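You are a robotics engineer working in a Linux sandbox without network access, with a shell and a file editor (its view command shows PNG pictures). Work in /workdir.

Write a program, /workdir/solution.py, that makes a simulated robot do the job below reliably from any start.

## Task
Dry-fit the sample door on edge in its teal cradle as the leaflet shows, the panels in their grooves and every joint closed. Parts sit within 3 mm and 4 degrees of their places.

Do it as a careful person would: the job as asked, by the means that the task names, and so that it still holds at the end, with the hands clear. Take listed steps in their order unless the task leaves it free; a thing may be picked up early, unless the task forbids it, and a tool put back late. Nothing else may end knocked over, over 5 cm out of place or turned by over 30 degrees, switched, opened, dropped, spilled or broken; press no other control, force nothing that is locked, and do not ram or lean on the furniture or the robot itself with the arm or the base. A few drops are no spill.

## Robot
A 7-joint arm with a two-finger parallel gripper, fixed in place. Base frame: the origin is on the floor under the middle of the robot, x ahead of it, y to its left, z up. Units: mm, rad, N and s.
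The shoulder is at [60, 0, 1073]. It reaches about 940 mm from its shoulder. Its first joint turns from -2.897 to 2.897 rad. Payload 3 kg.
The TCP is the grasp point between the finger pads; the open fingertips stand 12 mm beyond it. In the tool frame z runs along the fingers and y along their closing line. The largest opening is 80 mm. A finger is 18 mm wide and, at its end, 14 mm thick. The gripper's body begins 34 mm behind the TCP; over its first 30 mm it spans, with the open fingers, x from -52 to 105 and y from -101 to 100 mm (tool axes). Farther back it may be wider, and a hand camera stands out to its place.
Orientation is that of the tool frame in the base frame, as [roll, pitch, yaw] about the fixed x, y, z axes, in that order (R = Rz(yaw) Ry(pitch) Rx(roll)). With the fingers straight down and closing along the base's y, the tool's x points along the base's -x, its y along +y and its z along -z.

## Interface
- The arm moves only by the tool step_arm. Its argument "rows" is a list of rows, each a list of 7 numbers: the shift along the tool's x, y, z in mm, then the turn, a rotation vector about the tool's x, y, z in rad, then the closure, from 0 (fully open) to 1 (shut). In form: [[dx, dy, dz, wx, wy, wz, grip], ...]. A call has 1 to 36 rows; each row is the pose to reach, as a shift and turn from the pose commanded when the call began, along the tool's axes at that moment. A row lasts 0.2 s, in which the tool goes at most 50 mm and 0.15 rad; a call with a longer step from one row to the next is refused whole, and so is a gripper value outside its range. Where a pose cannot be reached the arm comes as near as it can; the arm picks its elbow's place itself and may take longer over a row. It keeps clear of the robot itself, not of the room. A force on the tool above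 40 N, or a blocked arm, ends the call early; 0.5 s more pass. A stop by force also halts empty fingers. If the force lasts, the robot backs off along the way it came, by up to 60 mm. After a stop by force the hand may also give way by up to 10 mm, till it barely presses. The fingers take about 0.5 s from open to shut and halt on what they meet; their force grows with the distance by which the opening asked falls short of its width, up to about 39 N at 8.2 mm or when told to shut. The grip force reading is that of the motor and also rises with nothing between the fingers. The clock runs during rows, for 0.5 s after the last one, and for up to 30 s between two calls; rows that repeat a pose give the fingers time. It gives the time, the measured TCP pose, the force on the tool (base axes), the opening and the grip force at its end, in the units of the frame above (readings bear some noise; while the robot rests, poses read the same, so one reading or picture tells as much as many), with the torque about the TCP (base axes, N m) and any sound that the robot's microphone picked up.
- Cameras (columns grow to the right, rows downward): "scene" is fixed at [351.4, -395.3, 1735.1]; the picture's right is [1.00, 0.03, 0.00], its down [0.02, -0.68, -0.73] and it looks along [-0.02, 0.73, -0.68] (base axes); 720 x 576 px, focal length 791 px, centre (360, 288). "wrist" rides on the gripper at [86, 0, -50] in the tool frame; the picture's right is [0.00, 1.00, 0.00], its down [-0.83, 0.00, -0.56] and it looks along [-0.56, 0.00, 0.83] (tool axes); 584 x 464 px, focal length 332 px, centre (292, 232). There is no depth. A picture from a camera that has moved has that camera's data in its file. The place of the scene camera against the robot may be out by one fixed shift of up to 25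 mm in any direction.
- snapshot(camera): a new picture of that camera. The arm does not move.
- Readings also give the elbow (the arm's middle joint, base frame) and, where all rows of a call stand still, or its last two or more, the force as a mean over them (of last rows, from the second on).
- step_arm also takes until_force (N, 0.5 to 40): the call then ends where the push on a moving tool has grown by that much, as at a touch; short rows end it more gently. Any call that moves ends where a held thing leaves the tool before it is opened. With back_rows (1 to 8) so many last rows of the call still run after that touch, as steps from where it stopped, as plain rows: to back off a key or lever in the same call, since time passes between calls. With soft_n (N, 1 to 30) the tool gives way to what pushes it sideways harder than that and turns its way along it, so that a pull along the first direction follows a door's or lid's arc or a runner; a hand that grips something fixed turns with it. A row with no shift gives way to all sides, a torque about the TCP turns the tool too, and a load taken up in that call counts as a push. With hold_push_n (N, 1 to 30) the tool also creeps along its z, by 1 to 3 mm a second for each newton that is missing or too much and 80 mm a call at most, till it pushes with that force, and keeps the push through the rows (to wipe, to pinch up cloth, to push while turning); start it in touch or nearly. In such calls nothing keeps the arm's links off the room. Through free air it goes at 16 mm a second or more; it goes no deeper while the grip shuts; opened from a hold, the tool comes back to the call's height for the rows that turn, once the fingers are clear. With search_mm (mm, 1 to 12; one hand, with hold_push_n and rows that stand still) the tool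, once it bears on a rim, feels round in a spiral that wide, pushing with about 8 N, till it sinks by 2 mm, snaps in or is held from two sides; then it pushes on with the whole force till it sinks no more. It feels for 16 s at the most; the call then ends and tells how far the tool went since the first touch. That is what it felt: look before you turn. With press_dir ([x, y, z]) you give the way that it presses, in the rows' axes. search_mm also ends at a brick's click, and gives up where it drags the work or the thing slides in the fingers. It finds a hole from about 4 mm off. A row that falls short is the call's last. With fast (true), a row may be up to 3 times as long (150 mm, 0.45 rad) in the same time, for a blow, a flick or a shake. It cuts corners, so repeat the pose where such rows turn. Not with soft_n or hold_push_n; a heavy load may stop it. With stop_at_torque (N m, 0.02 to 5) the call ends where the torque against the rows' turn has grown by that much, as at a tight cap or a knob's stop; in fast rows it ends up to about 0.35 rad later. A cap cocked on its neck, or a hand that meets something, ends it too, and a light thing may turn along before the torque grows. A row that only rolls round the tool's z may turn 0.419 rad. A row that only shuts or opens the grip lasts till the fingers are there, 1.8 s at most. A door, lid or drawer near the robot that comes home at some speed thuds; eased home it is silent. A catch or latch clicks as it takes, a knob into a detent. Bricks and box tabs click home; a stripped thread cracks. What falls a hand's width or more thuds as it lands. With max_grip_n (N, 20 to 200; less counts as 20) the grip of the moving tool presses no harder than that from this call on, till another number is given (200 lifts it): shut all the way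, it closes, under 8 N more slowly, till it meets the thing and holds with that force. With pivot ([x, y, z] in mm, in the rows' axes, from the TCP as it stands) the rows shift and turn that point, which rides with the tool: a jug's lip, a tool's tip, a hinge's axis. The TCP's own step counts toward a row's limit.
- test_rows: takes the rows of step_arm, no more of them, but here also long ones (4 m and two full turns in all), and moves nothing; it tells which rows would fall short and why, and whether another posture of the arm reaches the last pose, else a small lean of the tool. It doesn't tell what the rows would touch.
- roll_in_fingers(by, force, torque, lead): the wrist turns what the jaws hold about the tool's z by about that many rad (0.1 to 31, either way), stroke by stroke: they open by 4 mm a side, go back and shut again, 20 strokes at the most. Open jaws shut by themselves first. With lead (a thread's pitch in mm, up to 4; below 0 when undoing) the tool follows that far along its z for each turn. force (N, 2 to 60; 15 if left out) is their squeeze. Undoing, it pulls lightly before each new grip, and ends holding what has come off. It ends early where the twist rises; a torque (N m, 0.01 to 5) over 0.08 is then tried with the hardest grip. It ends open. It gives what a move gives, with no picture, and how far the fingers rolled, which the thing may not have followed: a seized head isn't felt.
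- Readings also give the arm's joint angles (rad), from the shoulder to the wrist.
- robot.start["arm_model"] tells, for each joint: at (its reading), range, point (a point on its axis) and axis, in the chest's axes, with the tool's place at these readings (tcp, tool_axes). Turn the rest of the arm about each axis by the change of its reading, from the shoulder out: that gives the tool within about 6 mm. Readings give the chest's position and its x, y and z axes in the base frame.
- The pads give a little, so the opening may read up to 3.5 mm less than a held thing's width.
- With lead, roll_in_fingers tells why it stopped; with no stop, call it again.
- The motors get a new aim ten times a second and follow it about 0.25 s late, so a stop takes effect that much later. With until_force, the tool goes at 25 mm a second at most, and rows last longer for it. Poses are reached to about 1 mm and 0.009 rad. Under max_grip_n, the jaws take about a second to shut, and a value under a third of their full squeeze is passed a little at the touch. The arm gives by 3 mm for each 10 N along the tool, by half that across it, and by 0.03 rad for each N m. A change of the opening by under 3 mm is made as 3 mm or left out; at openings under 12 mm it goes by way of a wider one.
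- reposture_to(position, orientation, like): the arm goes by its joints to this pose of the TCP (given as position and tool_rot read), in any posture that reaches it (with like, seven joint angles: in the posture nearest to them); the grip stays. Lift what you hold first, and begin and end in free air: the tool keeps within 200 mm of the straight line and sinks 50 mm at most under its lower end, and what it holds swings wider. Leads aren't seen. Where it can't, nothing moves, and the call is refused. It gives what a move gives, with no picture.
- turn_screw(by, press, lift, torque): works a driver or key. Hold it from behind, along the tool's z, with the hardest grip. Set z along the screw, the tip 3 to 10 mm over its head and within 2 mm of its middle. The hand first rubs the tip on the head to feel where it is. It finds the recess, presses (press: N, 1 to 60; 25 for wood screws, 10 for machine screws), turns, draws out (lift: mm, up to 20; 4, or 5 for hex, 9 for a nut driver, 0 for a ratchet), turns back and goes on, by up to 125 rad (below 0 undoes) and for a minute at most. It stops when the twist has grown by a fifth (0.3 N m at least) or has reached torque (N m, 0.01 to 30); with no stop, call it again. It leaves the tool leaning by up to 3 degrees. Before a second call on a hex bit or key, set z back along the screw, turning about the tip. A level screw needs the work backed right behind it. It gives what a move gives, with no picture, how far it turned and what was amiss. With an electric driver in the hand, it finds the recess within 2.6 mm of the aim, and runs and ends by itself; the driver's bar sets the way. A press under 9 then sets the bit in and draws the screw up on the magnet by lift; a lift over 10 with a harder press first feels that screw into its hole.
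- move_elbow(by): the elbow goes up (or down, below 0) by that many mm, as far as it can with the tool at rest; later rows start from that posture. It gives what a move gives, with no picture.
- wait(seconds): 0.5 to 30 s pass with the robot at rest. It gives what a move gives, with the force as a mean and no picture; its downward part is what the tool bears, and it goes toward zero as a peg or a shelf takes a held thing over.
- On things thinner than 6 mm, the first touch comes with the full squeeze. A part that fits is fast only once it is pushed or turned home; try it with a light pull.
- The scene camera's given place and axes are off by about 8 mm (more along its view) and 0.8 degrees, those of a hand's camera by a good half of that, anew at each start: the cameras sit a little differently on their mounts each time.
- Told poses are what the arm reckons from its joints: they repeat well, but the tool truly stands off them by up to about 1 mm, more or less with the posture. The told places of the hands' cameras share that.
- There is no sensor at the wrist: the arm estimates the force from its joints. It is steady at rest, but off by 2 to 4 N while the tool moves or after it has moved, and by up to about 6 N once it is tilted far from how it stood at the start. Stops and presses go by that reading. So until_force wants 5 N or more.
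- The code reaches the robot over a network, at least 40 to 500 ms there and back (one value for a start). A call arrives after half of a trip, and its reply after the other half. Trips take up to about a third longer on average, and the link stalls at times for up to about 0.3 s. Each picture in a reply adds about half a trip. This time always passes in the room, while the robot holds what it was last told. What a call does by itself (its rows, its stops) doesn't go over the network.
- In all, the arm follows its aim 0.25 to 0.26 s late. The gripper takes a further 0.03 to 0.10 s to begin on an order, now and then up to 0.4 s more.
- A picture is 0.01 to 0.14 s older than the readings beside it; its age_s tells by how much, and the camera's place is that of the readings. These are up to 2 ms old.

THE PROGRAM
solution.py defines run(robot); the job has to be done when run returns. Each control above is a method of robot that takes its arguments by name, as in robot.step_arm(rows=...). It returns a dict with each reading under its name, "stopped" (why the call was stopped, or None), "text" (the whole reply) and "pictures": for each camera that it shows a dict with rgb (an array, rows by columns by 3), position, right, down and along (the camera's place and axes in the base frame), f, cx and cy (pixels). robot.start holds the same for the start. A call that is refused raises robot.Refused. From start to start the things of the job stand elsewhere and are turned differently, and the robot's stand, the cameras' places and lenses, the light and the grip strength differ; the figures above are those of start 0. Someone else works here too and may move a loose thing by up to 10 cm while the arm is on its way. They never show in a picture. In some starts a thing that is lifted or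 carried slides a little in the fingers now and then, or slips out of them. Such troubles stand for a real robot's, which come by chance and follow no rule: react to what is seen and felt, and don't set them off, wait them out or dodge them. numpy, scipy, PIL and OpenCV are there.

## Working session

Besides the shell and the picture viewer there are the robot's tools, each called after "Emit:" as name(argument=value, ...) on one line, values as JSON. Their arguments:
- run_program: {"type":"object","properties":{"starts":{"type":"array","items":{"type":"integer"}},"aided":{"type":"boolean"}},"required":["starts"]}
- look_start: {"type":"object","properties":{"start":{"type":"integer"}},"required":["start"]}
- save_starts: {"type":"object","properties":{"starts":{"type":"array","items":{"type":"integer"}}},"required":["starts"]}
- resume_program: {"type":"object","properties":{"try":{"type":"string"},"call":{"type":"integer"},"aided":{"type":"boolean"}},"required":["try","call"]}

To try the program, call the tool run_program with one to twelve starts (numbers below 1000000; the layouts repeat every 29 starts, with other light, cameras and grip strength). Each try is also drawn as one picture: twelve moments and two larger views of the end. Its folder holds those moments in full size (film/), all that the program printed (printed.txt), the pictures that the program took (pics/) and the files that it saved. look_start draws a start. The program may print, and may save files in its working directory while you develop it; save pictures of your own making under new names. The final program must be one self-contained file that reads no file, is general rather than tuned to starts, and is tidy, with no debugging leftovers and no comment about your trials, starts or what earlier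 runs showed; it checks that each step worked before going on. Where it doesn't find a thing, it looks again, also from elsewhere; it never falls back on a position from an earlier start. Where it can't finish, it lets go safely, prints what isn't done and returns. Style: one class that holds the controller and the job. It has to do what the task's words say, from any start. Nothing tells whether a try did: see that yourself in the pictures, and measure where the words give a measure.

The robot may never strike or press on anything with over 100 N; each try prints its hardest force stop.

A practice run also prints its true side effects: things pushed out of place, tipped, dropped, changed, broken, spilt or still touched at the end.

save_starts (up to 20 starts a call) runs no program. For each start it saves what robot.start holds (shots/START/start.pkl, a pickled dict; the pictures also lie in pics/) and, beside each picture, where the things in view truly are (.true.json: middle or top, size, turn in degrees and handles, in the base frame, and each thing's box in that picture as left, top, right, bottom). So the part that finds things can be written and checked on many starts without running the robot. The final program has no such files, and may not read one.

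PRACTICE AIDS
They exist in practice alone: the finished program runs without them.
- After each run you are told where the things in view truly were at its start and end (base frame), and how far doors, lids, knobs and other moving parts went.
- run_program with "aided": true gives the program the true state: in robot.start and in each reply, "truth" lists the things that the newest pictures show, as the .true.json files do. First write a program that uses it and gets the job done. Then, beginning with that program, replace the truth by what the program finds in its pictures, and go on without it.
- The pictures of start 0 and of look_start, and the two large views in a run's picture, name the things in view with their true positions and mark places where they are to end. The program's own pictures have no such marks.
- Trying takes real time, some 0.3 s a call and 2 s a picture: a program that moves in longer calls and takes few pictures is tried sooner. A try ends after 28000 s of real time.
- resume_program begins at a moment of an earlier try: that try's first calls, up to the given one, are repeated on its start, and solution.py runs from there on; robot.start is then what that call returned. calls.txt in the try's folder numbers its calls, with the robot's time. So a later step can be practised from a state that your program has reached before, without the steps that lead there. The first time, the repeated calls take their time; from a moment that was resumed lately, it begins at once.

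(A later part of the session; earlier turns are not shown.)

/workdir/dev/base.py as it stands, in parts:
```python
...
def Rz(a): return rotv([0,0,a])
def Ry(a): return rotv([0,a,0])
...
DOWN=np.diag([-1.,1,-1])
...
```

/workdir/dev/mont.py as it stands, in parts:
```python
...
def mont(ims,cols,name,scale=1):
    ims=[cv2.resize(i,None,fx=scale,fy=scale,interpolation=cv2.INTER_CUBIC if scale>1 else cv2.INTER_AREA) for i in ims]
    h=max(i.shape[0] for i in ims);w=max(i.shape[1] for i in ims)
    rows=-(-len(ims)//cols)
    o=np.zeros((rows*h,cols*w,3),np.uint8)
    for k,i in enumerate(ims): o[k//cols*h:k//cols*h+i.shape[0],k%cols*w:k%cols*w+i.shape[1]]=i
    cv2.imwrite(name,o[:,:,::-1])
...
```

```bash
cd /workdir; head -3 runs/006_start0/printed.txt | cut -c1-900; cat > /tmp/h.py <<'E'
import sys; sys.path.insert(0,'dev')
from base import *; from mont import mont
S=pickle.load(open('runs/006_start0/shots.pkl','rb'));ims=[]
for s,pl in zip(S[:4],(1,1,0,0)):
    im=s['rgb'].copy();R=np.array([s['right'],s['down'],s['along']]).T;p,T=s['tcp']
    def pr(q):
        v=(p+T@q-s['position'])@R;return tuple(np.round(v[:2]/v[2]*s['f']+[360,288]).astype(int))
    for a in range(-120,121,20):
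        for z in range(-200,21,20):
            cv2.circle(im,pr(np.array([a,0,z]) if pl else np.array([0,a,z])),2 if a and z else 3,(255,0,0) if a and z else (0,255,0),-1)
    ims.append(im[30:550,100:720])
mont(ims,2,'v/m.png',1.2)
E
python3 /tmp/h.py
```

```text
{'stopped': None, 'text': 'would fall short: row 2, 3 (row 2: the arm is stretched; short by 629.0 mm and 0.0 rad; another posture of the arm reaches the last pose)', 'would fall short': 'row 2, 3 (row 2: the arm is stretched; short by 629.0 mm and 0.0 rad; another posture of the arm reaches the last pose)', 'pictures': {}}
{'stopped': None, 'text': 'every row is in reach', 'every row is in reach': '', 'pictures': {}}
time_s: 4.2
```

View /workdir/v/m.png

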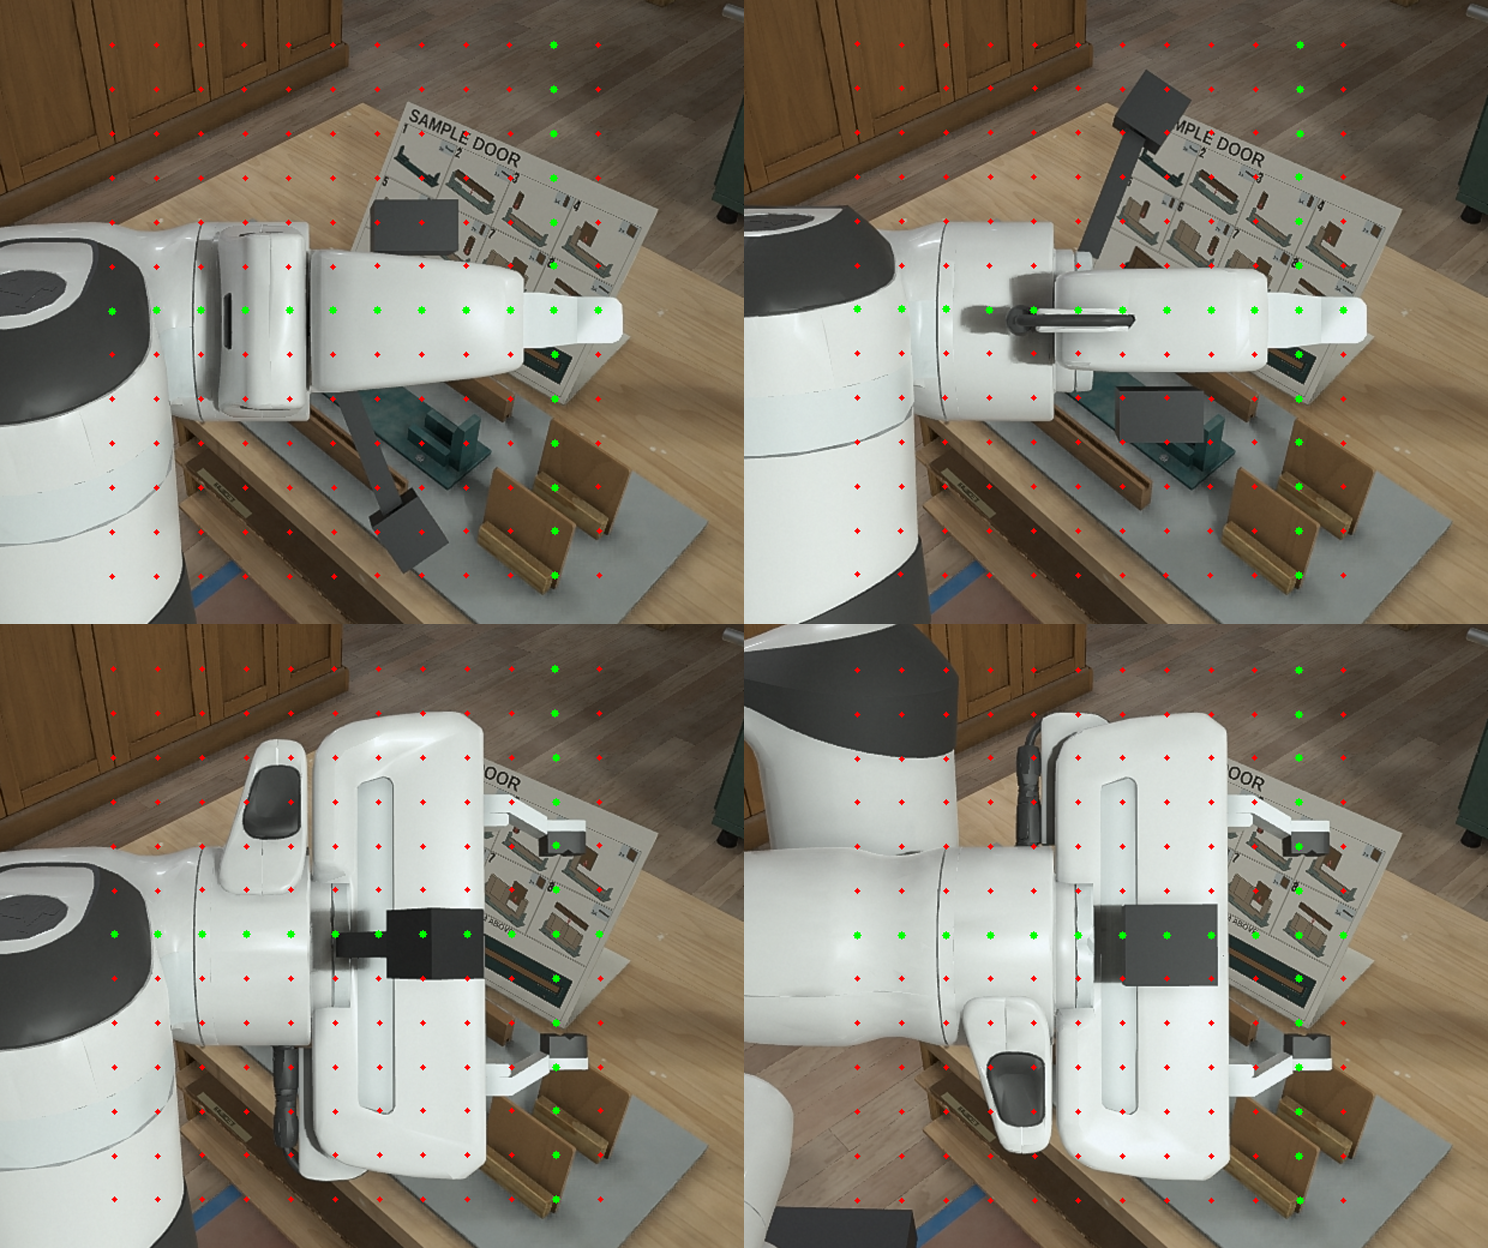

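```bash
cd /workdir; cat > dev/kin.py <<'E'
import numpy as np,pickle,json,sys
sys.path.insert(0,'/workdir/dev')
from base import *
class Arm:
    def __init__(s,start):
        m=start['arm_model'];C=np.array(start['chest axes']).T;o=np.array(start['chest position'])
        s.at=np.array(m['at']);s.lo,s.hi=np.array(m['range']).T
        s.pt=np.array(m['point'])@C.T+o;ax=np.array(m['axis'])@C.T;s.ax=ax/np.linalg.norm(ax,axis=1,keepdims=True)
        s.tcp=C@m['tcp']+o;s.T=C@np.array(m['tool_axes']).T
        s.K=np.array([np.cross(np.eye(3),a) for a in s.ax]);s.K2=s.K@s.K
    def fk(s,q):
        n=len(q);R=np.tile(np.eye(3),(n,1,1));t=np.zeros((n,3));P=[];A=[]
        for j in range(7):
            p=R@s.pt[j]+t;P.append(p);A.append(R@s.ax[j]);d=(q[:,j]-s.at[j])[:,None,None]
            R=R@(np.eye(3)+np.sin(d)*s.K[j]+(1-np.cos(d))*s.K2[j]);t=p-R@s.pt[j]
        return R@s.tcp+t,R@s.T,np.stack(P,1),np.stack(A,1)
    def ik(s,p,R,q,it=60):
        q=q.copy()
        for i in range(it):
            tp,tR,P,A=s.fk(q)
            e=np.c_[(p-tp)/300,Rot.from_matrix(R@tR.transpose(0,2,1)).as_rotvec()]
            J=np.concatenate([np.cross(A,tp[:,None]-P)/300,A],2).transpose(0,2,1)
            Ji=J.transpose(0,2,1)@np.linalg.inv(J@J.transpose(0,2,1)+1e-3*np.eye(6))
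            g=np.exp((s.lo-q)/.25)-np.exp((q-s.hi)/.25);g[:,2]-=.05*q[:,2]
            g*=.3*(i<it-10)
            d=(Ji@(e-(J@g[...,None])[...,0])[...,None])[...,0]+g
            d/=np.maximum(1,np.abs(d).max(1,keepdims=True)/.4)
            q=np.clip(q+d,s.lo,s.hi)
        return q,np.linalg.norm(e,axis=1)*300
def layout(s):
    t=json.load(open(f'/workdir/shots/{s}/pics/000_scene.true.json'))['things']
    for x in json.load(open(f'/workdir/shots/{s}/pics/000_wrist.true.json'))['things']:
        if not any(x['centre']==y['centre'] for y in t): t.append(x)
    P=[x for x in t if x['name']=='door panel'];K=Rz(np.radians(P[0]['yaw']))
    O=np.mean([p['centre'] for p in P],0)-K@[310,-5,0];O[2]=732
    return O,K,t
if __name__=='__main__':
    for s in (0,1,2,3,4,7,11,14,15,19,20,23):
        st=pickle.load(open(f'shots/{s}/start.pkl','rb'));A=Arm(st);O,K,t=layout(s)
        print(s,np.round(K.T@([60,0,1073]-O)))
        for beta in(45,55,70):
            out=''
            for x,y,z in((-270,-60,105),(-360,-60,105),(-270,50,105),(-137,0,150),(35,0,150),(137,0,150)):
                p=O+K@[x,y,z];R=K@Rz(np.pi/2)@Ry(-np.radians(beta))@DOWN
                a=np.arctan2(p[1],p[0]-60)
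                seeds=np.array([[a-q3*.8,.4,q3,2,q5,.5,q7] for q3 in(-1,0,1) for q5 in(-1,0,1) for q7 in (-1,1)])
                q,e=A.ik(p,R,seeds)
                m=np.minimum(q-A.lo,A.hi-q).min(1)-(e>.5)*10
                P=A.fk(q)[2];m-=10*(P[:,3,2]<1073)
                b=m.argmax();out+=f' | {m[b]:5.2f} q3{q[b,2]:5.1f} q5{q[b,4]:5.1f} e{P[b,3,2]-1073:4.0f}'
            print('  ',beta,out)
E
python3 dev/kin.py
```

```text
0 [ 132. -618.  341.]
   45  |  0.53 q3 -0.8 q5  0.8 e 114 |  0.64 q3 -0.8 q5 -0.3 e 122 |  0.65 q3 -0.6 q5 -0.6 e 121 |  0.50 q3 -0.7 q5  1.7 e 160 |  0.54 q3 -0.9 q5  2.3 e 192 |  0.57 q3  1.2 q5 -2.3 e 153
   55  |  0.42 q3 -0.9 q5  1.1 e  65 |  0.48 q3 -1.0 q5 -0.3 e  78 |  0.47 q3 -0.9 q5  0.2 e  55 |  0.51 q3 -1.0 q5  2.4 e  85 |  0.30 q3  1.3 q5 -2.6 e 100 |  0.26 q3  1.3 q5 -2.6 e  90
   70  |  0.21 q3 -0.9 q5  1.4 e   1 |  0.03 q3  1.1 q5 -2.6 e  38 |  0.06 q3  1.0 q5 -2.7 e  45 |  0.07 q3  1.2 q5 -2.8 e  81 | -10.00 q3 -1.0 q5  0.1 e  90 | -10.00 q3 -0.2 q5 -0.0 e 193
1 [ 133. -668.  341.]
   45  |  0.61 q3 -0.8 q5  0.9 e  89 |  0.69 q3 -0.7 q5 -0.3 e 106 |  0.70 q3 -0.4 q5 -0.7 e  98 |  0.56 q3 -0.7 q5  1.4 e 139 |  0.68 q3 -0.7 q5  2.2 e 181 |  0.65 q3 -0.6 q5  2.2 e 205
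   55  |  0.47 q3 -0.9 q5  1.1 e  47 |  0.53 q3 -0.9 q5 -0.3 e  69 |  0.51 q3 -0.8 q5 -0.6 e  64 |  0.58 q3 -0.9 q5  2.2 e  84 |  0.35 q3  1.2 q5 -2.5 e 101 |  0.32 q3  1.2 q5 -2.5 e  92
   70  |  0.04 q3  1.1 q5 -2.7 e  48 |  0.05 q3  1.1 q5 -2.6 e  38 |  0.08 q3  1.0 q5 -2.6 e  36 |  0.09 q3  1.2 q5 -2.8 e  77 | -10.00 q3 -0.9 q5  0.1 e 100 | -10.00 q3 -0.0 q5 -0.0 e 172
2 [ 190. -550.  341.]
   45  |  0.63 q3 -0.9 q5  0.6 e 105 |  0.69 q3 -0.8 q5 -0.1 e 114 |  0.68 q3 -0.7 q5 -0.4 e 124 |  0.46 q3 -0.8 q5  1.4 e 167 |  0.54 q3 -1.1 q5  2.3 e 168 |  0.49 q3  1.3 q5 -2.3 e 142
   55  |  0.52 q3 -1.0 q5  0.2 e  74 |  0.53 q3 -1.0 q5 -0.2 e  75 |  0.53 q3 -1.0 q5 -0.2 e  72 |  0.55 q3 -1.0 q5  2.2 e  81 |  0.29 q3  1.3 q5 -2.6 e  98 |  0.22 q3  1.3 q5 -2.6 e  96
   70  |  0.01 q3  1.2 q5 -2.7 e  34 |  0.02 q3  1.1 q5 -2.6 e  28 |  0.04 q3  1.1 q5 -2.7 e  42 |  0.12 q3 -1.1 q5  0.4 e  44 | -10.00 q3 -1.1 q5  0.1 e  42 | -10.00 q3 -1.0 q5  0.1 e 106
3 [  -3. -568.  341.]
   45  |  0.62 q3 -1.0 q5  2.2 e 111 |  0.52 q3 -0.8 q5  1.6 e 118 |  0.57 q3 -0.8 q5  2.0 e 118 |  0.53 q3 -1.1 q5  2.3 e 175 |  0.53 q3  1.2 q5 -2.3 e 159 |  0.60 q3 -0.6 q5  2.3 e 262
   55  |  0.34 q3 -1.1 q5  2.5 e  23 |  0.45 q3 -1.0 q5  2.2 e  47 |  0.39 q3 -1.1 q5  2.4 e  36 |  0.28 q3  1.3 q5 -2.6 e 101 |  0.21 q3  1.3 q5 -2.7 e  90 |  0.34 q3 -0.9 q5  2.5 e 253
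   70  | -10.00 q3 -1.0 q5  0.4 e   5 |  0.20 q3 -1.0 q5  0.6 e   1 |  0.00 q3  1.1 q5 -2.9 e  63 | -10.00 q3 -1.1 q5  0.1 e  49 | -10.00 q3  0.1 q5 -0.1 e 213 |  0.12 q3  0.2 q5  2.7 e 271
4 [ 282. -567.  341.]
   45  |  0.57 q3 -0.8 q5 -0.3 e 121 |  0.59 q3 -0.6 q5 -0.3 e  71 |  0.64 q3 -0.5 q5 -0.6 e  82 |  0.62 q3 -0.8 q5 -0.5 e 179 |  0.58 q3 -0.9 q5  2.1 e 170 |  0.50 q3 -1.0 q5  2.4 e 183
   55  |  0.41 q3 -1.0 q5 -0.4 e  84 |  0.47 q3 -0.8 q5 -0.3 e  45 |  0.50 q3 -0.8 q5 -0.5 e  54 |  0.45 q3 -1.1 q5 -0.2 e 118 |  0.37 q3 -1.1 q5  2.5 e  85 |  0.29 q3  1.3 q5 -2.6 e  99
   70  |  0.02 q3  1.1 q5 -2.6 e  30 |  0.17 q3 -1.0 q5 -0.5 e   8 |  0.07 q3  0.9 q5 -2.5 e  28 |  0.28 q3 -1.1 q5  0.5 e   6 |  0.04 q3  1.2 q5 -2.8 e  86 | -10.00 q3 -1.1 q5  0.1 e  52
7 [ 240. -550.  341.]
   45  |  0.71 q3 -0.9 q5 -0.1 e 125 |  0.65 q3 -0.8 q5 -0.2 e  97 |  0.69 q3 -0.7 q5 -0.4 e 106 |  0.61 q3 -0.9 q5  1.1 e 132 |  0.62 q3 -1.1 q5  2.2 e 162 |  0.47 q3 -1.2 q5  2.4 e 182
   55  |  0.52 q3 -1.0 q5 -0.0 e  75 |  0.50 q3 -1.0 q5 -0.2 e  61 |  0.52 q3 -0.9 q5 -0.3 e  66 |  0.46 q3 -0.9 q5  1.6 e  93 |  0.34 q3 -1.2 q5  2.5 e  67 |  0.25 q3  1.3 q5 -2.6 e  99
   70  |  0.01 q3  1.2 q5 -2.6 e  31 |  0.03 q3  1.1 q5 -2.5 e  26 |  0.05 q3  1.0 q5 -2.6 e  36 |  0.26 q3 -1.1 q5  0.5 e  25 | -10.00 q3 -1.1 q5  0.2 e  43 | -10.00 q3 -1.1 q5  0.1 e  54
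11 [ 140. -500.  341.]
   45  |  0.53 q3 -0.9 q5  0.9 e 126 |  0.68 q3 -0.9 q5 -0.1 e 140 |  0.61 q3 -0.9 q5  1.0 e  93 |  0.63 q3 -1.0 q5  2.1 e 157 |  0.43 q3 -1.3 q5  2.4 e 172 |  0.46 q3  1.4 q5 -2.4 e 140
   55  |  0.48 q3 -0.9 q5  1.3 e  63 |  0.54 q3 -1.1 q5  0.0 e  80 |  0.45 q3 -0.9 q5  1.1 e  58 |  0.48 q3 -1.2 q5  2.4 e  68 |  0.21 q3  1.4 q5 -2.6 e 100 |  0.15 q3  1.3 q5 -2.7 e  86
   70  |  0.22 q3 -0.9 q5  1.9 e   4 |  0.00 q3  1.2 q5 -2.7 e  21 |  0.02 q3  1.2 q5 -2.7 e  46 |  0.05 q3  1.3 q5 -2.8 e  82 | -10.00 q3 -1.1 q5  0.1 e  27 | -10.00 q3 -0.9 q5  0.0 e 185
14 [ -18. -618.  341.]
   45  |  0.56 q3 -0.9 q5  2.3 e 127 |  0.37 q3 -0.6 q5  1.2 e 144 |  0.53 q3 -0.6 q5  1.8 e 113 |  0.57 q3 -0.9 q5  2.3 e 186 |  0.61 q3  1.1 q5 -2.3 e 153 |  0.73 q3 -0.5 q5  2.1 e 240
   55  |  0.30 q3 -1.1 q5  2.6 e  40 |  0.41 q3 -1.0 q5  2.3 e  50 |  0.43 q3 -1.0 q5  2.4 e  43 |  0.31 q3  1.3 q5 -2.6 e 101 |  0.27 q3  1.2 q5 -2.6 e  82 |  0.41 q3 -0.7 q5  2.5 e 233
   70  | -10.00 q3 -1.0 q5  0.3 e  10 |  0.12 q3 -1.0 q5  0.7 e  14 |  0.01 q3  1.1 q5 -2.9 e  58 | -10.00 q3 -1.0 q5  0.1 e  75 | -10.00 q3  0.5 q5 -0.1 e 179 |  0.14 q3 -0.1 q5  2.7 e 251
15 [ 240. -600.  341.]
   45  |  0.70 q3 -0.8 q5 -0.2 e 115 |  0.63 q3 -0.6 q5 -0.4 e  85 |  0.66 q3 -0.5 q5 -0.6 e  87 |  0.65 q3 -0.9 q5  1.1 e 116 |  0.67 q3 -0.9 q5  2.1 e 164 |  0.54 q3 -1.0 q5  2.3 e 186
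   55  |  0.53 q3 -1.0 q5 -0.2 e  75 |  0.49 q3 -0.9 q5 -0.3 e  55 |  0.51 q3 -0.8 q5 -0.5 e  56 |  0.41 q3 -0.8 q5  1.1 e 101 |  0.38 q3 -1.2 q5  2.5 e  75 |  0.29 q3  1.3 q5 -2.6 e 100
   70  |  0.03 q3  1.1 q5 -2.6 e  35 |  0.04 q3  1.0 q5 -2.5 e  26 |  0.07 q3  1.0 q5 -2.5 e  31 |  0.27 q3 -1.1 q5  0.4 e  20 |  0.00 q3  1.2 q5 -2.9 e  86 | -10.00 q3 -1.1 q5  0.1 e  77
19 [  90. -650.  341.]
   45  |  0.50 q3 -0.7 q5  1.1 e 115 |  0.64 q3 -0.8 q5 -0.4 e 129 |  0.62 q3 -0.5 q5 -0.7 e 120 |  0.57 q3 -0.7 q5  1.8 e 154 |  0.61 q3 -0.8 q5  2.3 e 195 |  0.62 q3 -0.6 q5  2.2 e 219
   55  |  0.47 q3 -0.9 q5  2.0 e  52 |  0.52 q3 -1.0 q5 -0.2 e  76 |  0.46 q3 -0.8 q5  0.9 e  39 |  0.48 q3 -1.1 q5  2.4 e  80 |  0.31 q3  1.2 q5 -2.6 e  98 |  0.30 q3  1.2 q5 -2.6 e  86
   70  |  0.19 q3 -1.0 q5  0.7 e   1 |  0.04 q3  1.1 q5 -2.7 e  43 |  0.07 q3  1.0 q5 -2.7 e  45 |  0.04 q3  1.2 q5 -2.8 e  80 | -10.00 q3 -0.7 q5  0.1 e 140 | -10.00 q3  0.4 q5 -0.1 e 167
20 [ 182. -668.  341.]
   45  |  0.67 q3 -0.7 q5 -0.5 e 127 |  0.66 q3 -0.6 q5 -0.5 e  91 |  0.64 q3 -0.1 q5 -0.9 e  74 |  0.61 q3 -0.8 q5  1.1 e 122 |  0.63 q3 -0.7 q5  2.1 e 170 |  0.64 q3 -0.7 q5  2.2 e 194
   55  |  0.53 q3 -1.0 q5 -0.2 e  73 |  0.51 q3 -0.8 q5 -0.4 e  59 |  0.51 q3 -0.7 q5 -0.6 e  49 |  0.43 q3 -0.7 q5  1.9 e  91 |  0.36 q3  1.2 q5 -2.5 e 103 |  0.33 q3  1.2 q5 -2.5 e  97
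   70  |  0.05 q3  1.1 q5 -2.7 e  43 |  0.06 q3  1.0 q5 -2.5 e  31 |  0.09 q3  0.9 q5 -2.5 e  27 |  0.15 q3 -1.0 q5  0.4 e  35 | -10.00 q3 -1.0 q5  0.1 e  74 | -10.00 q3 -0.6 q5  0.0 e 148
23 [  83. -517.  341.]
   45  |  0.36 q3 -0.8 q5  2.0 e 142 |  0.32 q3 -1.0 q5 -0.4 e 159 |  0.44 q3 -0.7 q5  1.2 e 129 |  0.41 q3 -1.0 q5  2.3 e 178 |  0.49 q3  1.4 q5 -2.4 e 139 |  0.48 q3  1.3 q5 -2.4 e 141
   55  |  0.23 q3 -0.9 q5  0.6 e 116 |  0.14 q3 -0.6 q5  2.1 e  91 |  0.46 q3 -0.9 q5  2.2 e  52 |  0.24 q3  1.4 q5 -2.5 e  90 |  0.18 q3  1.3 q5 -2.7 e  95 |  0.18 q3 -1.3 q5  2.7 e 225
   70  |  0.11 q3 -0.9 q5  1.0 e  34 |  0.11 q3 -0.8 q5  2.0 e  14 |  0.16 q3 -1.0 q5  0.7 e   8 |  0.00 q3  1.3 q5 -2.9 e  92 | -10.00 q3 -1.1 q5  0.1 e  89 | -10.00 q3  0.2 q5 -0.2 e 227
```

```bash
cd /workdir; cat > /tmp/k.py <<'E'
import sys,os,time; sys.path.insert(0,'dev')
from kin import *; from mont import mont
def teal(rgb):
    L=np.log(cv2.GaussianBlur(rgb.astype(np.float32),(0,0),.8)+8)
    r,g,b=L.transpose(2,0,1)
    t=(g+b)/2-r; t-=np.clip(np.percentile(t,75),-.1,.1)
    return np.clip((t-.12)/.15,0,1)*np.clip((.25-np.abs(g-b))/.1,0,1)
def ortho(c,img,o,K,xs,ys):
    R=np.array([c['right'],c['down'],c['along']]).T
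    P=o+xs[None,:,None]*K[:,0]+ys[:,None,None]*K[:,1]
    q=(P-c['position'])@R;z=np.maximum(q[...,2],1)
    u=(q[...,0]/z*c['f']+c['cx']-.5).astype(np.float32);v=(q[...,1]/z*c['f']+c['cy']-.5).astype(np.float32)
    return cv2.remap(img,u,v,cv2.INTER_LINEAR)
def find(c):
    T=teal(c['rgb']);g=np.arange(-1100,1101,5.);best=(-9,)
    for a in np.radians(np.arange(0,180,3)):
        K=Rz(a);M=ortho(c,T,np.array([60,0,745.]),K,g,g)
        i=cv2.blur(M,(72,17));o=cv2.blur(M,(92,37));ring=(o*92*37-i*72*17)/(92*37-72*17)
        S=i-1.5*ring;j=np.unravel_index(S.argmax(),S.shape)
        if S[j]>best[0]: best=(S[j],np.array([60,0,732])+K@[g[j[1]],g[j[0]],0],a)
    return best
ims=[]
for s in sorted(map(int,os.listdir('shots'))):
    st=pickle.load(open(f'shots/{s}/start.pkl','rb'));O,K,t=layout(s);o=''
    for cam in('scene','wrist'):
        sc,p,a=find(st['pictures'][cam]);o+=f' {cam} {sc:.2f} {np.round(K.T@(p-O))[:2]} {(np.degrees(a-np.arctan2(K[1,0],K[0,0]))+90)%180-90:.0f}'
    print(s,o);ims.append(st['pictures']['scene']['rgb'])
mont(ims[4:29],5,'v/m.png',.5)
E
time python3 /tmp/k.py
```

```text
0  scene 0.78 [ 22. -23.] 0 wrist 0.59 [-8. -8.] 0
1  scene 0.71 [ 8. -3.] 0 wrist 0.76 [ -2. -18.] 0
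2  scene 0.51 [ 0. 40.] 0 wrist 0.69 [-5. -5.] 0
3  scene 0.83 [-28.  -3.] 0 wrist 0.53 [ 12. -18.] 0
4  scene 0.66 [-18. -12.] 0 wrist 0.39 [1004.  440.] 27
5  scene 0.78 [15. -5.] 0 wrist 0.71 [-10. -10.] 0
6  scene 0.67 [ 7. -8.] 0 wrist 0.71 [ -8. -13.] 0
7  scene 0.73 [-15. -25.] 0 wrist 0.48 [ 90. -15.] 0
8  scene 0.61 [7. 7.] 0 wrist 0.71 [-13.  -8.] 0
9  scene 0.64 [-10.  30.] 0 wrist 0.31 [181.  -9.] -3
10  scene 0.55 [-12.  -2.] 0 wrist 0.72 [-12. -12.] 0
11  scene 0.54 [ 25. -25.] 0 wrist 0.72 [-15.  -5.] 0
12  scene 0.66 [-18.  17.] 0 wrist 0.65 [32. -3.] 0
13  scene 0.68 [ 5. 10.] 0 wrist 0.74 [-5.  0.] 0
14  scene 0.84 [-13. -18.] 0 wrist 0.48 [137.  -8.] 0
15  scene 0.70 [-30.   5.] 0 wrist 0.35 [150.  -5.] 0
16  scene 0.66 [13.  3.] 0 wrist 0.57 [-7. -2.] 0
17  scene 0.74 [22. -3.] 0 wrist 0.68 [27.  2.] 0
18  scene 0.76 [  0. -25.] 0 wrist 0.60 [50.  0.] 0
19  scene 0.85 [-10.  -5.] 0 wrist 0.64 [ 10. -20.] 0
20  scene 0.84 [-48.   2.] 0 wrist 0.64 [755. 160.] 45
21  scene 0.68 [ 18. -17.] 0 wrist 0.66 [ -2. -12.] 0
22  scene 0.76 [-33.  -3.] 0 wrist 0.49 [970. 369.] 15
23  scene 0.76 [-17.  -2.] 0 wrist 0.66 [-7. -7.] 0
24  scene 0.71 [ -8. -28.] 0 wrist 0.67 [ 12. -13.] 0
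25  scene 0.68 [17. -8.] 0 wrist 0.72 [-13. -13.] 0
26  scene 0.73 [15. 10.] 0 wrist 0.50 [-5. -5.] 0
27  scene 0.72 [12. -3.] 0 wrist 0.47 [ -8. -13.] 0
28  scene 0.72 [-33. -13.] 0 wrist 0.64 [83. -7.] 3
29  scene 0.79 [-28. -18.] 0 wrist 0.47 [137.  -3.] 0
30  scene 0.77 [-32. -28.] 0 wrist 0.67 [-7. -3.] 0
31  scene 0.61 [  5. -25.] 0 wrist 0.65 [-10.  -5.] 0
48  scene 0.84 [-10. -25.] 0 wrist 0.72 [  0. -15.] 0
77  scene 0.85 [10.  0.] 0 wrist 0.78 [  0. -10.] 0
1000  scene 0.77 [-13. -18.] 0 wrist 0.63 [-8. -8.] 0
1001  scene 0.61 [ 5. -5.] 0 wrist 0.66 [-5. -5.] 0
1002  scene 0.70 [13. -2.] 0 wrist 0.69 [-2. -2.] 0
real	0m30.803s
user	0m28.368s
sys	0m5.005s
```

View /workdir/v/m.png

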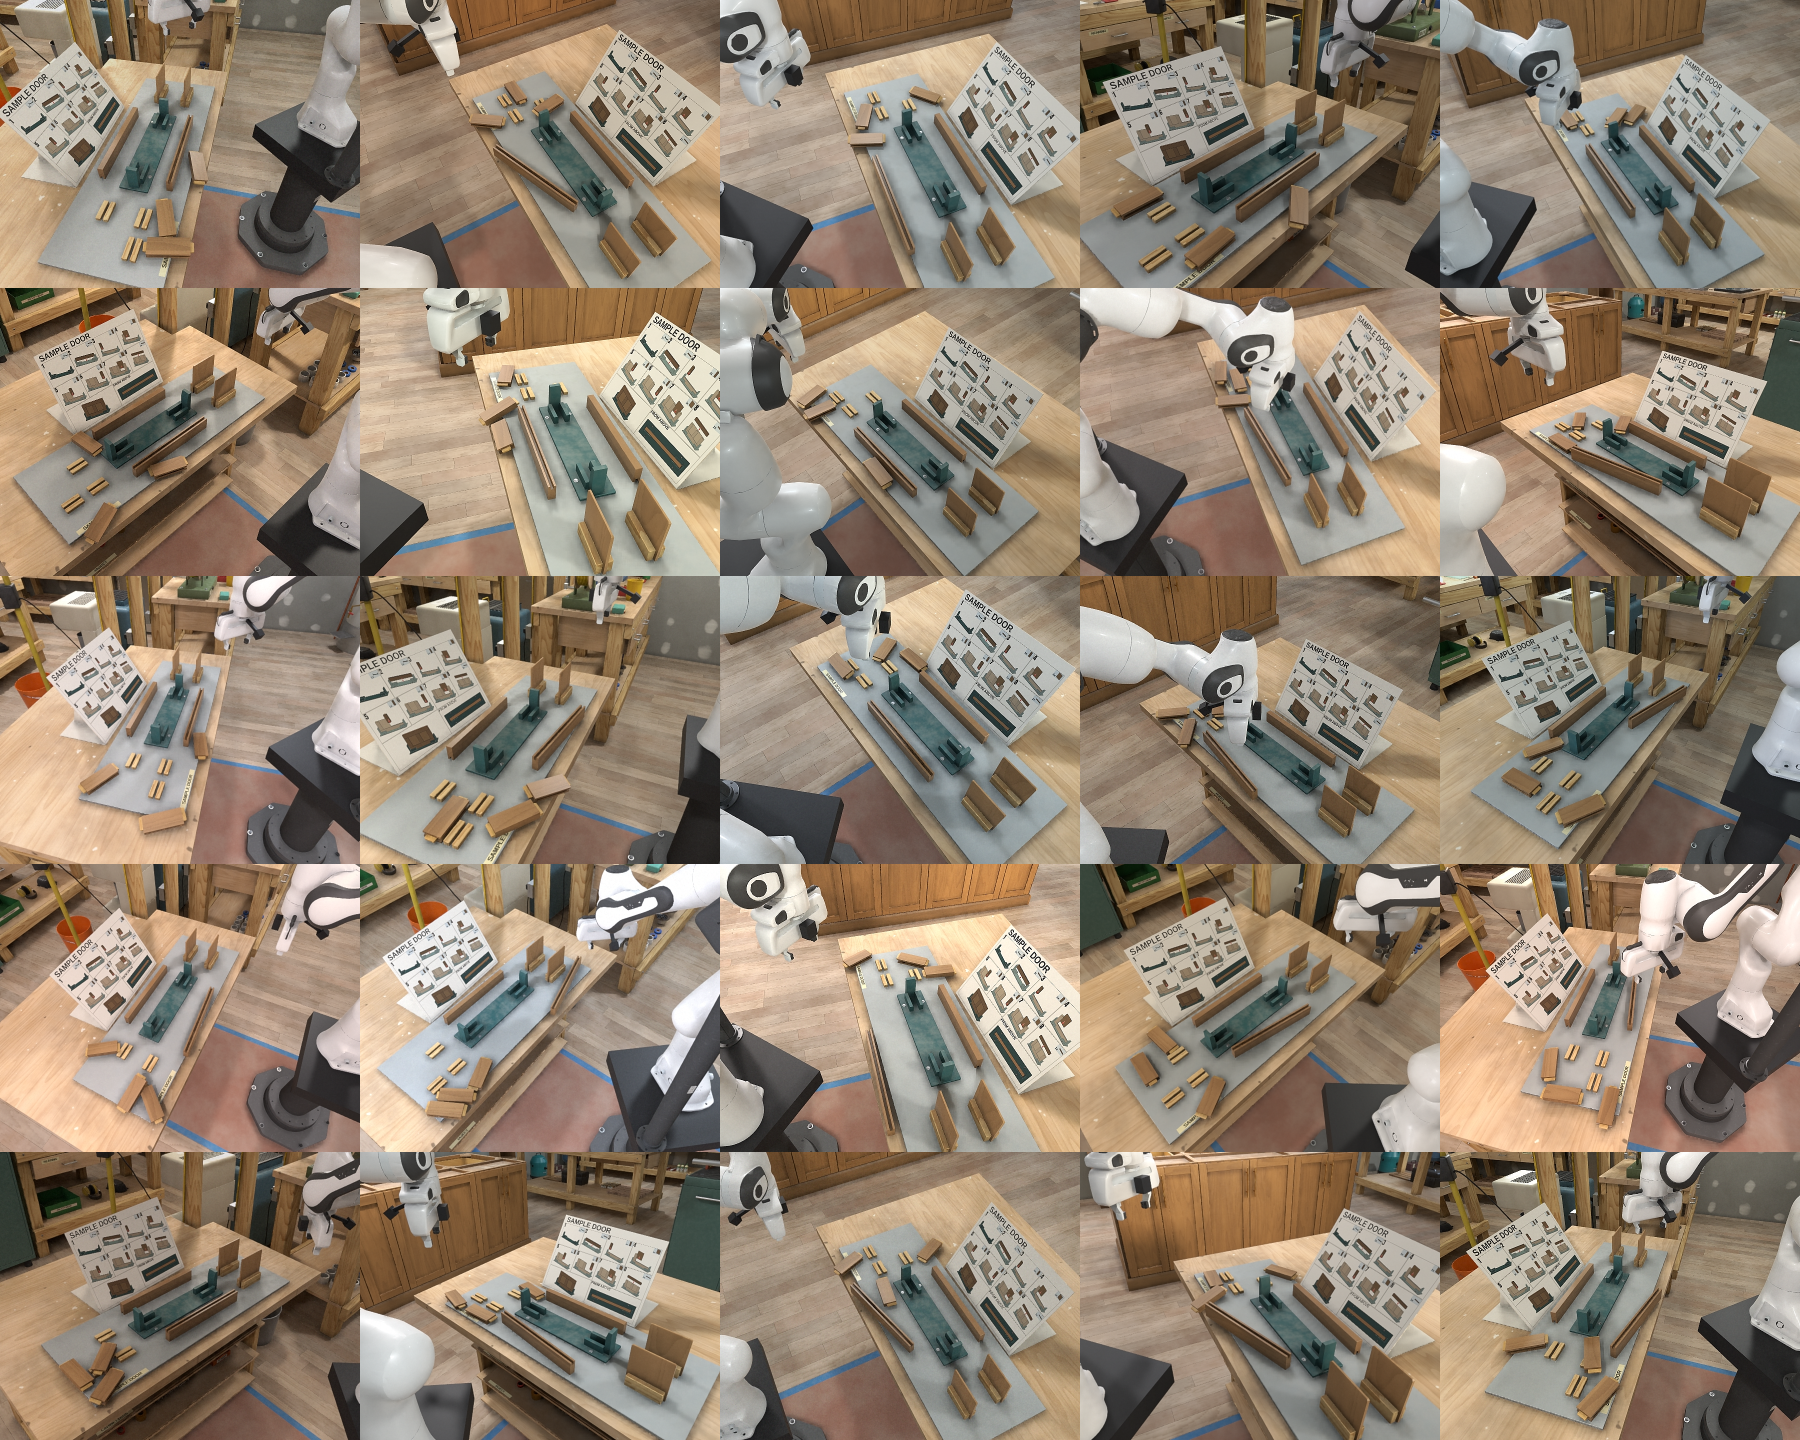

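```bash
cd /workdir; cat > dev/p1_geom.py <<'E'
"""Dry-fits the sample door in its cradle, in the order of the leaflet.

Poses are 4x4 matrices in mm. The kit frame has its origin on the board under the middle of the
cradle, x along the door (to the right, seen from the robot), y away from the robot and z up.
The frames of the parts lie as the kit frame does when the part stands in the door.
"""
from itertools import product
from types import SimpleNamespace

import cv2
import numpy as np
from scipy.spatial import ConvexHull
from scipy.spatial.transform import Rotation


# ---------------------------------------------------------------- poses

def shift(x=0.0, y=0.0, z=0.0):
    pose = np.eye(4)
    pose[:3, 3] = x, y, z
    return pose


def turn(x=0.0, y=0.0, z=0.0):
    """Rotation by a rotation vector given in degrees."""
    pose = np.eye(4)
    pose[:3, :3] = cv2.Rodrigues(np.radians([x, y, z], dtype=float))[0]
    return pose


def from_twist(twist):
    return shift(*twist[:3]) @ turn(*np.degrees(twist[3:]))


def to_twist(pose):
    return np.r_[pose[:3, 3], Rotation.from_matrix(pose[:3, :3]).as_rotvec()]


def inv(pose):
    return np.linalg.inv(pose)


def apply(pose, points):
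    return np.asarray(points, float) @ pose[:3, :3].T + pose[:3, 3]


def apart(a, b):
    """Distance in mm and angle in degrees between two poses."""
    twist = to_twist(inv(a) @ b)
    return np.linalg.norm(twist[:3]), np.degrees(np.linalg.norm(twist[3:]))


# ---------------------------------------------------------------- shapes

def prism(outline, low, high, axis):
    """Corners and edges of an outline drawn out along an axis."""
    n = len(outline)
    corners = np.array([np.insert(np.array(p, float), axis, t) for t in (low, high) for p in outline])
    pairs = [(k + i, k + (i + 1) % n) for k in (0, n) for i in range(n)] + [(i, i + n) for i in range(n)]
    return corners, corners[np.array(pairs)]


def block(x0, x1, y0, y1, z0, z1):
    return prism([(y0, z0), (y1, z0), (y1, z1), (y0, z1)], x0, x1, 0)


def make_shape(prisms, spacing=3.0):
    """Points along the edges for fitting, hull planes for hiding and boxes for keeping clear."""
    points, directions, numbers = [], [], []
    for number, (a, b) in enumerate(np.concatenate([edges for _, edges in prisms])):
        length = np.linalg.norm(b - a)
        n = int(min(length / spacing, 12 + length / (3 * spacing)))
        points += [a + (b - a) * (i + 0.5) / n for i in range(n)]
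        directions += [(b - a) / length] * n
        numbers += [number] * n
    bounds = np.array([(corners.min(0), corners.max(0)) for corners, _ in prisms])
    return SimpleNamespace(
        points=np.array(points), directions=np.array(directions), numbers=np.array(numbers),
        hulls=[np.unique(ConvexHull(corners).equations.round(5), axis=0) for corners, _ in prisms],
        box_poses=np.array([shift(*middle) for middle in bounds.mean(1)]),
        box_halves=(bounds[:, 1] - bounds[:, 0]) / 2)


def grooved_outline(low_groove, high_groove):
    """Section (width, thickness) of a stile or rail."""
    plain = [(22.5, -9.5), (22.5, 9.5)]
    grooved = [(22.5, -9.5), (22.5, -4.45), (12.5, -3.3), (12.5, 3.3), (22.5, 4.45), (22.5, 9.5)]
    return (grooved if high_groove else plain) + [(-w, -t) for w, t in (grooved if low_groove else plain)]


def rail_shape(two_grooves):
    tenons = [prism([(-3.2, end * 55), (3.2, end * 55), (1.9, end * 64), (-1.9, end * 64)],
                    -12.5 if two_grooves else -22.5, 12.5, 0) for end in (-1, 1)]
    return make_shape([prism(grooved_outline(two_grooves, True), -55, 55, 2)] + tenons)


def slot(x, y, half_length, height):
    return [block(x - half_length, x + half_length, y + side * 3.3, y + side * 18, 0, height) for side in (-1, 1)]


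def kit_shape():
    prisms = [block(-440, 440, -160, 160, -12, 0), block(-185, 185, -45, 45, 0, CRADLE_FLOOR)]
    for end in (-1, 1):
        prisms.append(prism([(end * 160.6, CRADLE_FLOOR), (end * 178, CRADLE_FLOOR), (end * 178, 90),
                             (end * 166.6, 90), (end * 160.6, 69)], -16, 16, 1))
        for side in (-1, 1):
            prisms.append(prism([(side * 10.2, CRADLE_FLOOR), (side * 24, CRADLE_FLOOR), (side * 24, 34),
                                 (side * 13, 34)], end * 95, end * 160, 0))
    for x, y in RAIL_HOLDERS:
        prisms += slot(x, y, 29.6, HOLDER_HEIGHT)
    for x, y in PANEL_STANDS:
        prisms += slot(x, y, 49.3, 33)
    return make_shape(prisms)


def finger_shape(gap):
    outline = [(0, 12), (14, 12), (26, -22), (26, -36), (12, -36), (0, -9)]
    return make_shape([prism([(side * (gap / 2 + y), z) for y, z in outline], -11, 11, 0) for side in (-1, 1)])


CRADLE_FLOOR = 9.0
HOLDER_HEIGHT = 11.0
RAIL_HOLDERS = [(-270, -60), (-360, -60), (-270, 50)]
PANEL_STANDS = [(310, -60), (310, 50)]
SHAPES = {
    "kit": kit_shape(),
    "stile": make_shape([prism([(t, w) for w, t in grooved_outline(False, True)], -160, 160, 0)]),
    "end rail": rail_shape(False),
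    "mid rail": rail_shape(True),
    "rail": make_shape([block(-22.5, 22.5, -9.5, 9.5, -55, 55), block(-12.5, 12.5, -2.5, 2.5, -64, 64)]),
    "panel": make_shape([block(-55.2, 55.2, -3, 3, -64.5, 64.5)]),
}


def body(kind, pose):
    return SimpleNamespace(kind=kind, pose=pose)

E
cat > dev/p2_arm.py <<'E'

# ---------------------------------------------------------------- kinematics

def arm_model(start):
    model = start["arm_model"]
    chest = shift(*start["chest position"])
    chest[:3, :3] = np.array(start["chest axes"]).T
    tool = shift(*model["tcp"])
    tool[:3, :3] = Rotation.from_matrix(np.array(model["tool_axes"]).T).as_matrix()
    axes = np.array(model["axis"]) @ chest[:3, :3].T
    axes /= np.linalg.norm(axes, axis=1, keepdims=True)
    low, high = np.array(model["range"]).T
    return SimpleNamespace(at=np.array(model["at"]), low=low, high=high, points=apply(chest, model["point"]),
                           axes=axes, cross=np.array([np.cross(np.eye(3), a) for a in axes]), tool=chest @ tool)


def forward(arm, joints):
    """Tool poses, joint points and joint axes for rows of joint angles."""
    chain = np.tile(np.eye(4), (len(joints), 1, 1))
    points, axes = [], []
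    for j, cross in enumerate(arm.cross):
        points.append(chain[:, :3, :3] @ arm.points[j] + chain[:, :3, 3])
        axes.append(chain[:, :3, :3] @ arm.axes[j])
        angle = (joints[:, j] - arm.at[j])[:, None, None]
        chain[:, :3, :3] = chain[:, :3, :3] @ (np.eye(3) + np.sin(angle) * cross + (1 - np.cos(angle)) * cross @ cross)
        chain[:, :3, 3] = points[-1] - chain[:, :3, :3] @ arm.points[j]
    return chain @ arm.tool, np.stack(points, 1), np.stack(axes, 1)


def solve_joints(arm, poses, joints, steps=40, relax=0.3):
    """Damped least squares that also eases away from the joint limits; gives joints and which ones arrived."""
    for step in range(steps):
        tool, points, axes = forward(arm, joints)
        spin = Rotation.from_matrix(poses[..., :3, :3] @ tool[:, :3, :3].transpose(0, 2, 1)).as_rotvec()
        error = np.c_[(poses[..., :3, 3] - tool[:, :3, 3]) / 300, spin][..., None]
        jac_t = np.concatenate([np.cross(axes, tool[:, None, :3, 3] - points) / 300, axes], 2)
        jac = jac_t.transpose(0, 2, 1)
        ease = np.exp((arm.low - joints) / 0.25) - np.exp((joints - arm.high) / 0.25)
        ease[:, 2] -= 0.15 * joints[:, 2]
        ease[:, 4] -= 0.03 * joints[:, 4]
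        ease = ease[..., None] * relax * (step < steps - 8)
        change = (jac_t @ np.linalg.solve(jac @ jac_t + 1e-3 * np.eye(6), error - jac @ ease) + ease)[..., 0]
        change /= np.maximum(1, np.abs(change).max(1, keepdims=True) / 0.4)
        joints = np.clip(joints + change, arm.low, arm.high)
    return joints, np.linalg.norm(error[..., 0], axis=1) < 0.002


def joint_room(arm, joints):
    """The least distance to a joint limit or to the stretched elbow, in rad."""
    return np.minimum(np.minimum(joints - arm.low, arm.high - joints).min(-1), joints[..., 3] - 0.45)


def postures(arm, pose, near):
    """Elbow-up joint angles that reach the pose, the roomiest and closest to `near` first."""
    reach = pose[:3, 3] - arm.points[0]
    heading = np.arctan2(reach[1], reach[0])
    seeds = [near] + [[heading - 0.8 * swing, 0.5, swing, 1.8, 0.0, 0.8, roll]
                      for swing in (-0.8, 0.0, 0.8) for roll in (-2.6, -0.8, 1.0)]
    joints, arrived = solve_joints(arm, pose, np.array(seeds))
    room = joint_room(arm, joints)
    elbow_up = forward(arm, joints)[1][:, 3, 2] > arm.points[0][2] + 10
    cost = 0.06 * np.abs(joints - near).sum(1) - 2 * np.minimum(room, 0.45) + 0.1 * np.abs(joints[:, 4])
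    return [joints[i] for i in np.argsort(cost) if arrived[i] and elbow_up[i] and room[i] > 0.12]

E
cat > dev/collect.py <<'E'
import pickle
CAM=shift(86,0,-50)
def view_pose(kit,target,dist,head,tilt):
    # tool x along head (kit), fingers tilted toward +x by tilt
    R=kit@turn(z=head)@turn(y=-tilt)@turn(x=180); R[:3,3]=0
    along=R[:3,:3]@[-.5614,0,.8276]
    return shift(*(apply(kit,target)-along*dist-R[:3,:3]@[86,0,-50]))@R
def run(robot):
    arm=arm_model(robot.start); last=robot.start; shots=[]
    t=robot.start['truth']; t=t['things'] if isinstance(t,dict) else t
    P=[x for x in t if x['name']=='door panel']
    K=turn(z=P[0]['yaw']); O=np.mean([p['centre'] for p in P],0)-K[:3,:3]@[310,-5,0];O[2]=732
    kit=shift(*O)@K
    def meas(r):
        T=shift(*r['position']);T[:3,:3]=Rotation.from_euler('xyz',r['tool_rot']).as_matrix();return T
    def look(tag,*a):
        nonlocal last
        T=view_pose(kit,*a); Q=postures(arm,T,np.array(last['joint angles']))
        if not Q: print('no ik',a); return False
        try: last=robot.reposture_to(position=T[:3,3].tolist(),orientation=Rotation.from_matrix(T[:3,:3]).as_euler('xyz').tolist(),like=Q[0].tolist())
        except robot.Refused as e: print('refused',a,e); return False
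        print(tag,last['time_s'],np.round(Q[0],2),np.round(np.array(last['joint angles'])-Q[0],2),np.round(apart(T,meas(last)),2),last['stopped'])
        r=robot.snapshot(camera='wrist'); d=dict(r['pictures']['wrist']); d.update(tool=meas(last),truth=r['truth'],tag=tag,q=last['joint angles']); shots.append(d)
        return True
    look('s',[0,-30,0],430,-90,0)
    look('s',[-300,-30,0],420,-90,5)
    look('s',[-300,-60,0],400,150,30)
    look('s',[-60,-60,0],400,150,30)
    look('s',[230,-50,30],420,180,15)
    sh=apply(inv(kit),arm.points[0])
    for x in t:
        if 'rail' in x['name']:
            p=apply(inv(kit),x['centre']); h=np.degrees(np.arctan2(p[1]-sh[1],p[0]-sh[0]))
            look('r',p,260,h+30,35) ; look('r',p,260,h+90,10) or look('r',p,280,h+150,0) or look('r',p,280,h+180,-10)
    for s in shots: s['rgb']=cv2.imencode('.png',s['rgb'])[1]
    pickle.dump(dict(shots=shots,kit=kit,truth=t),open('shots.pkl','wb'))
E
cat dev/p1_geom.py dev/p2_arm.py dev/collect.py > solution.py; python3 -c "import solution"
```

```text
(no output)
```

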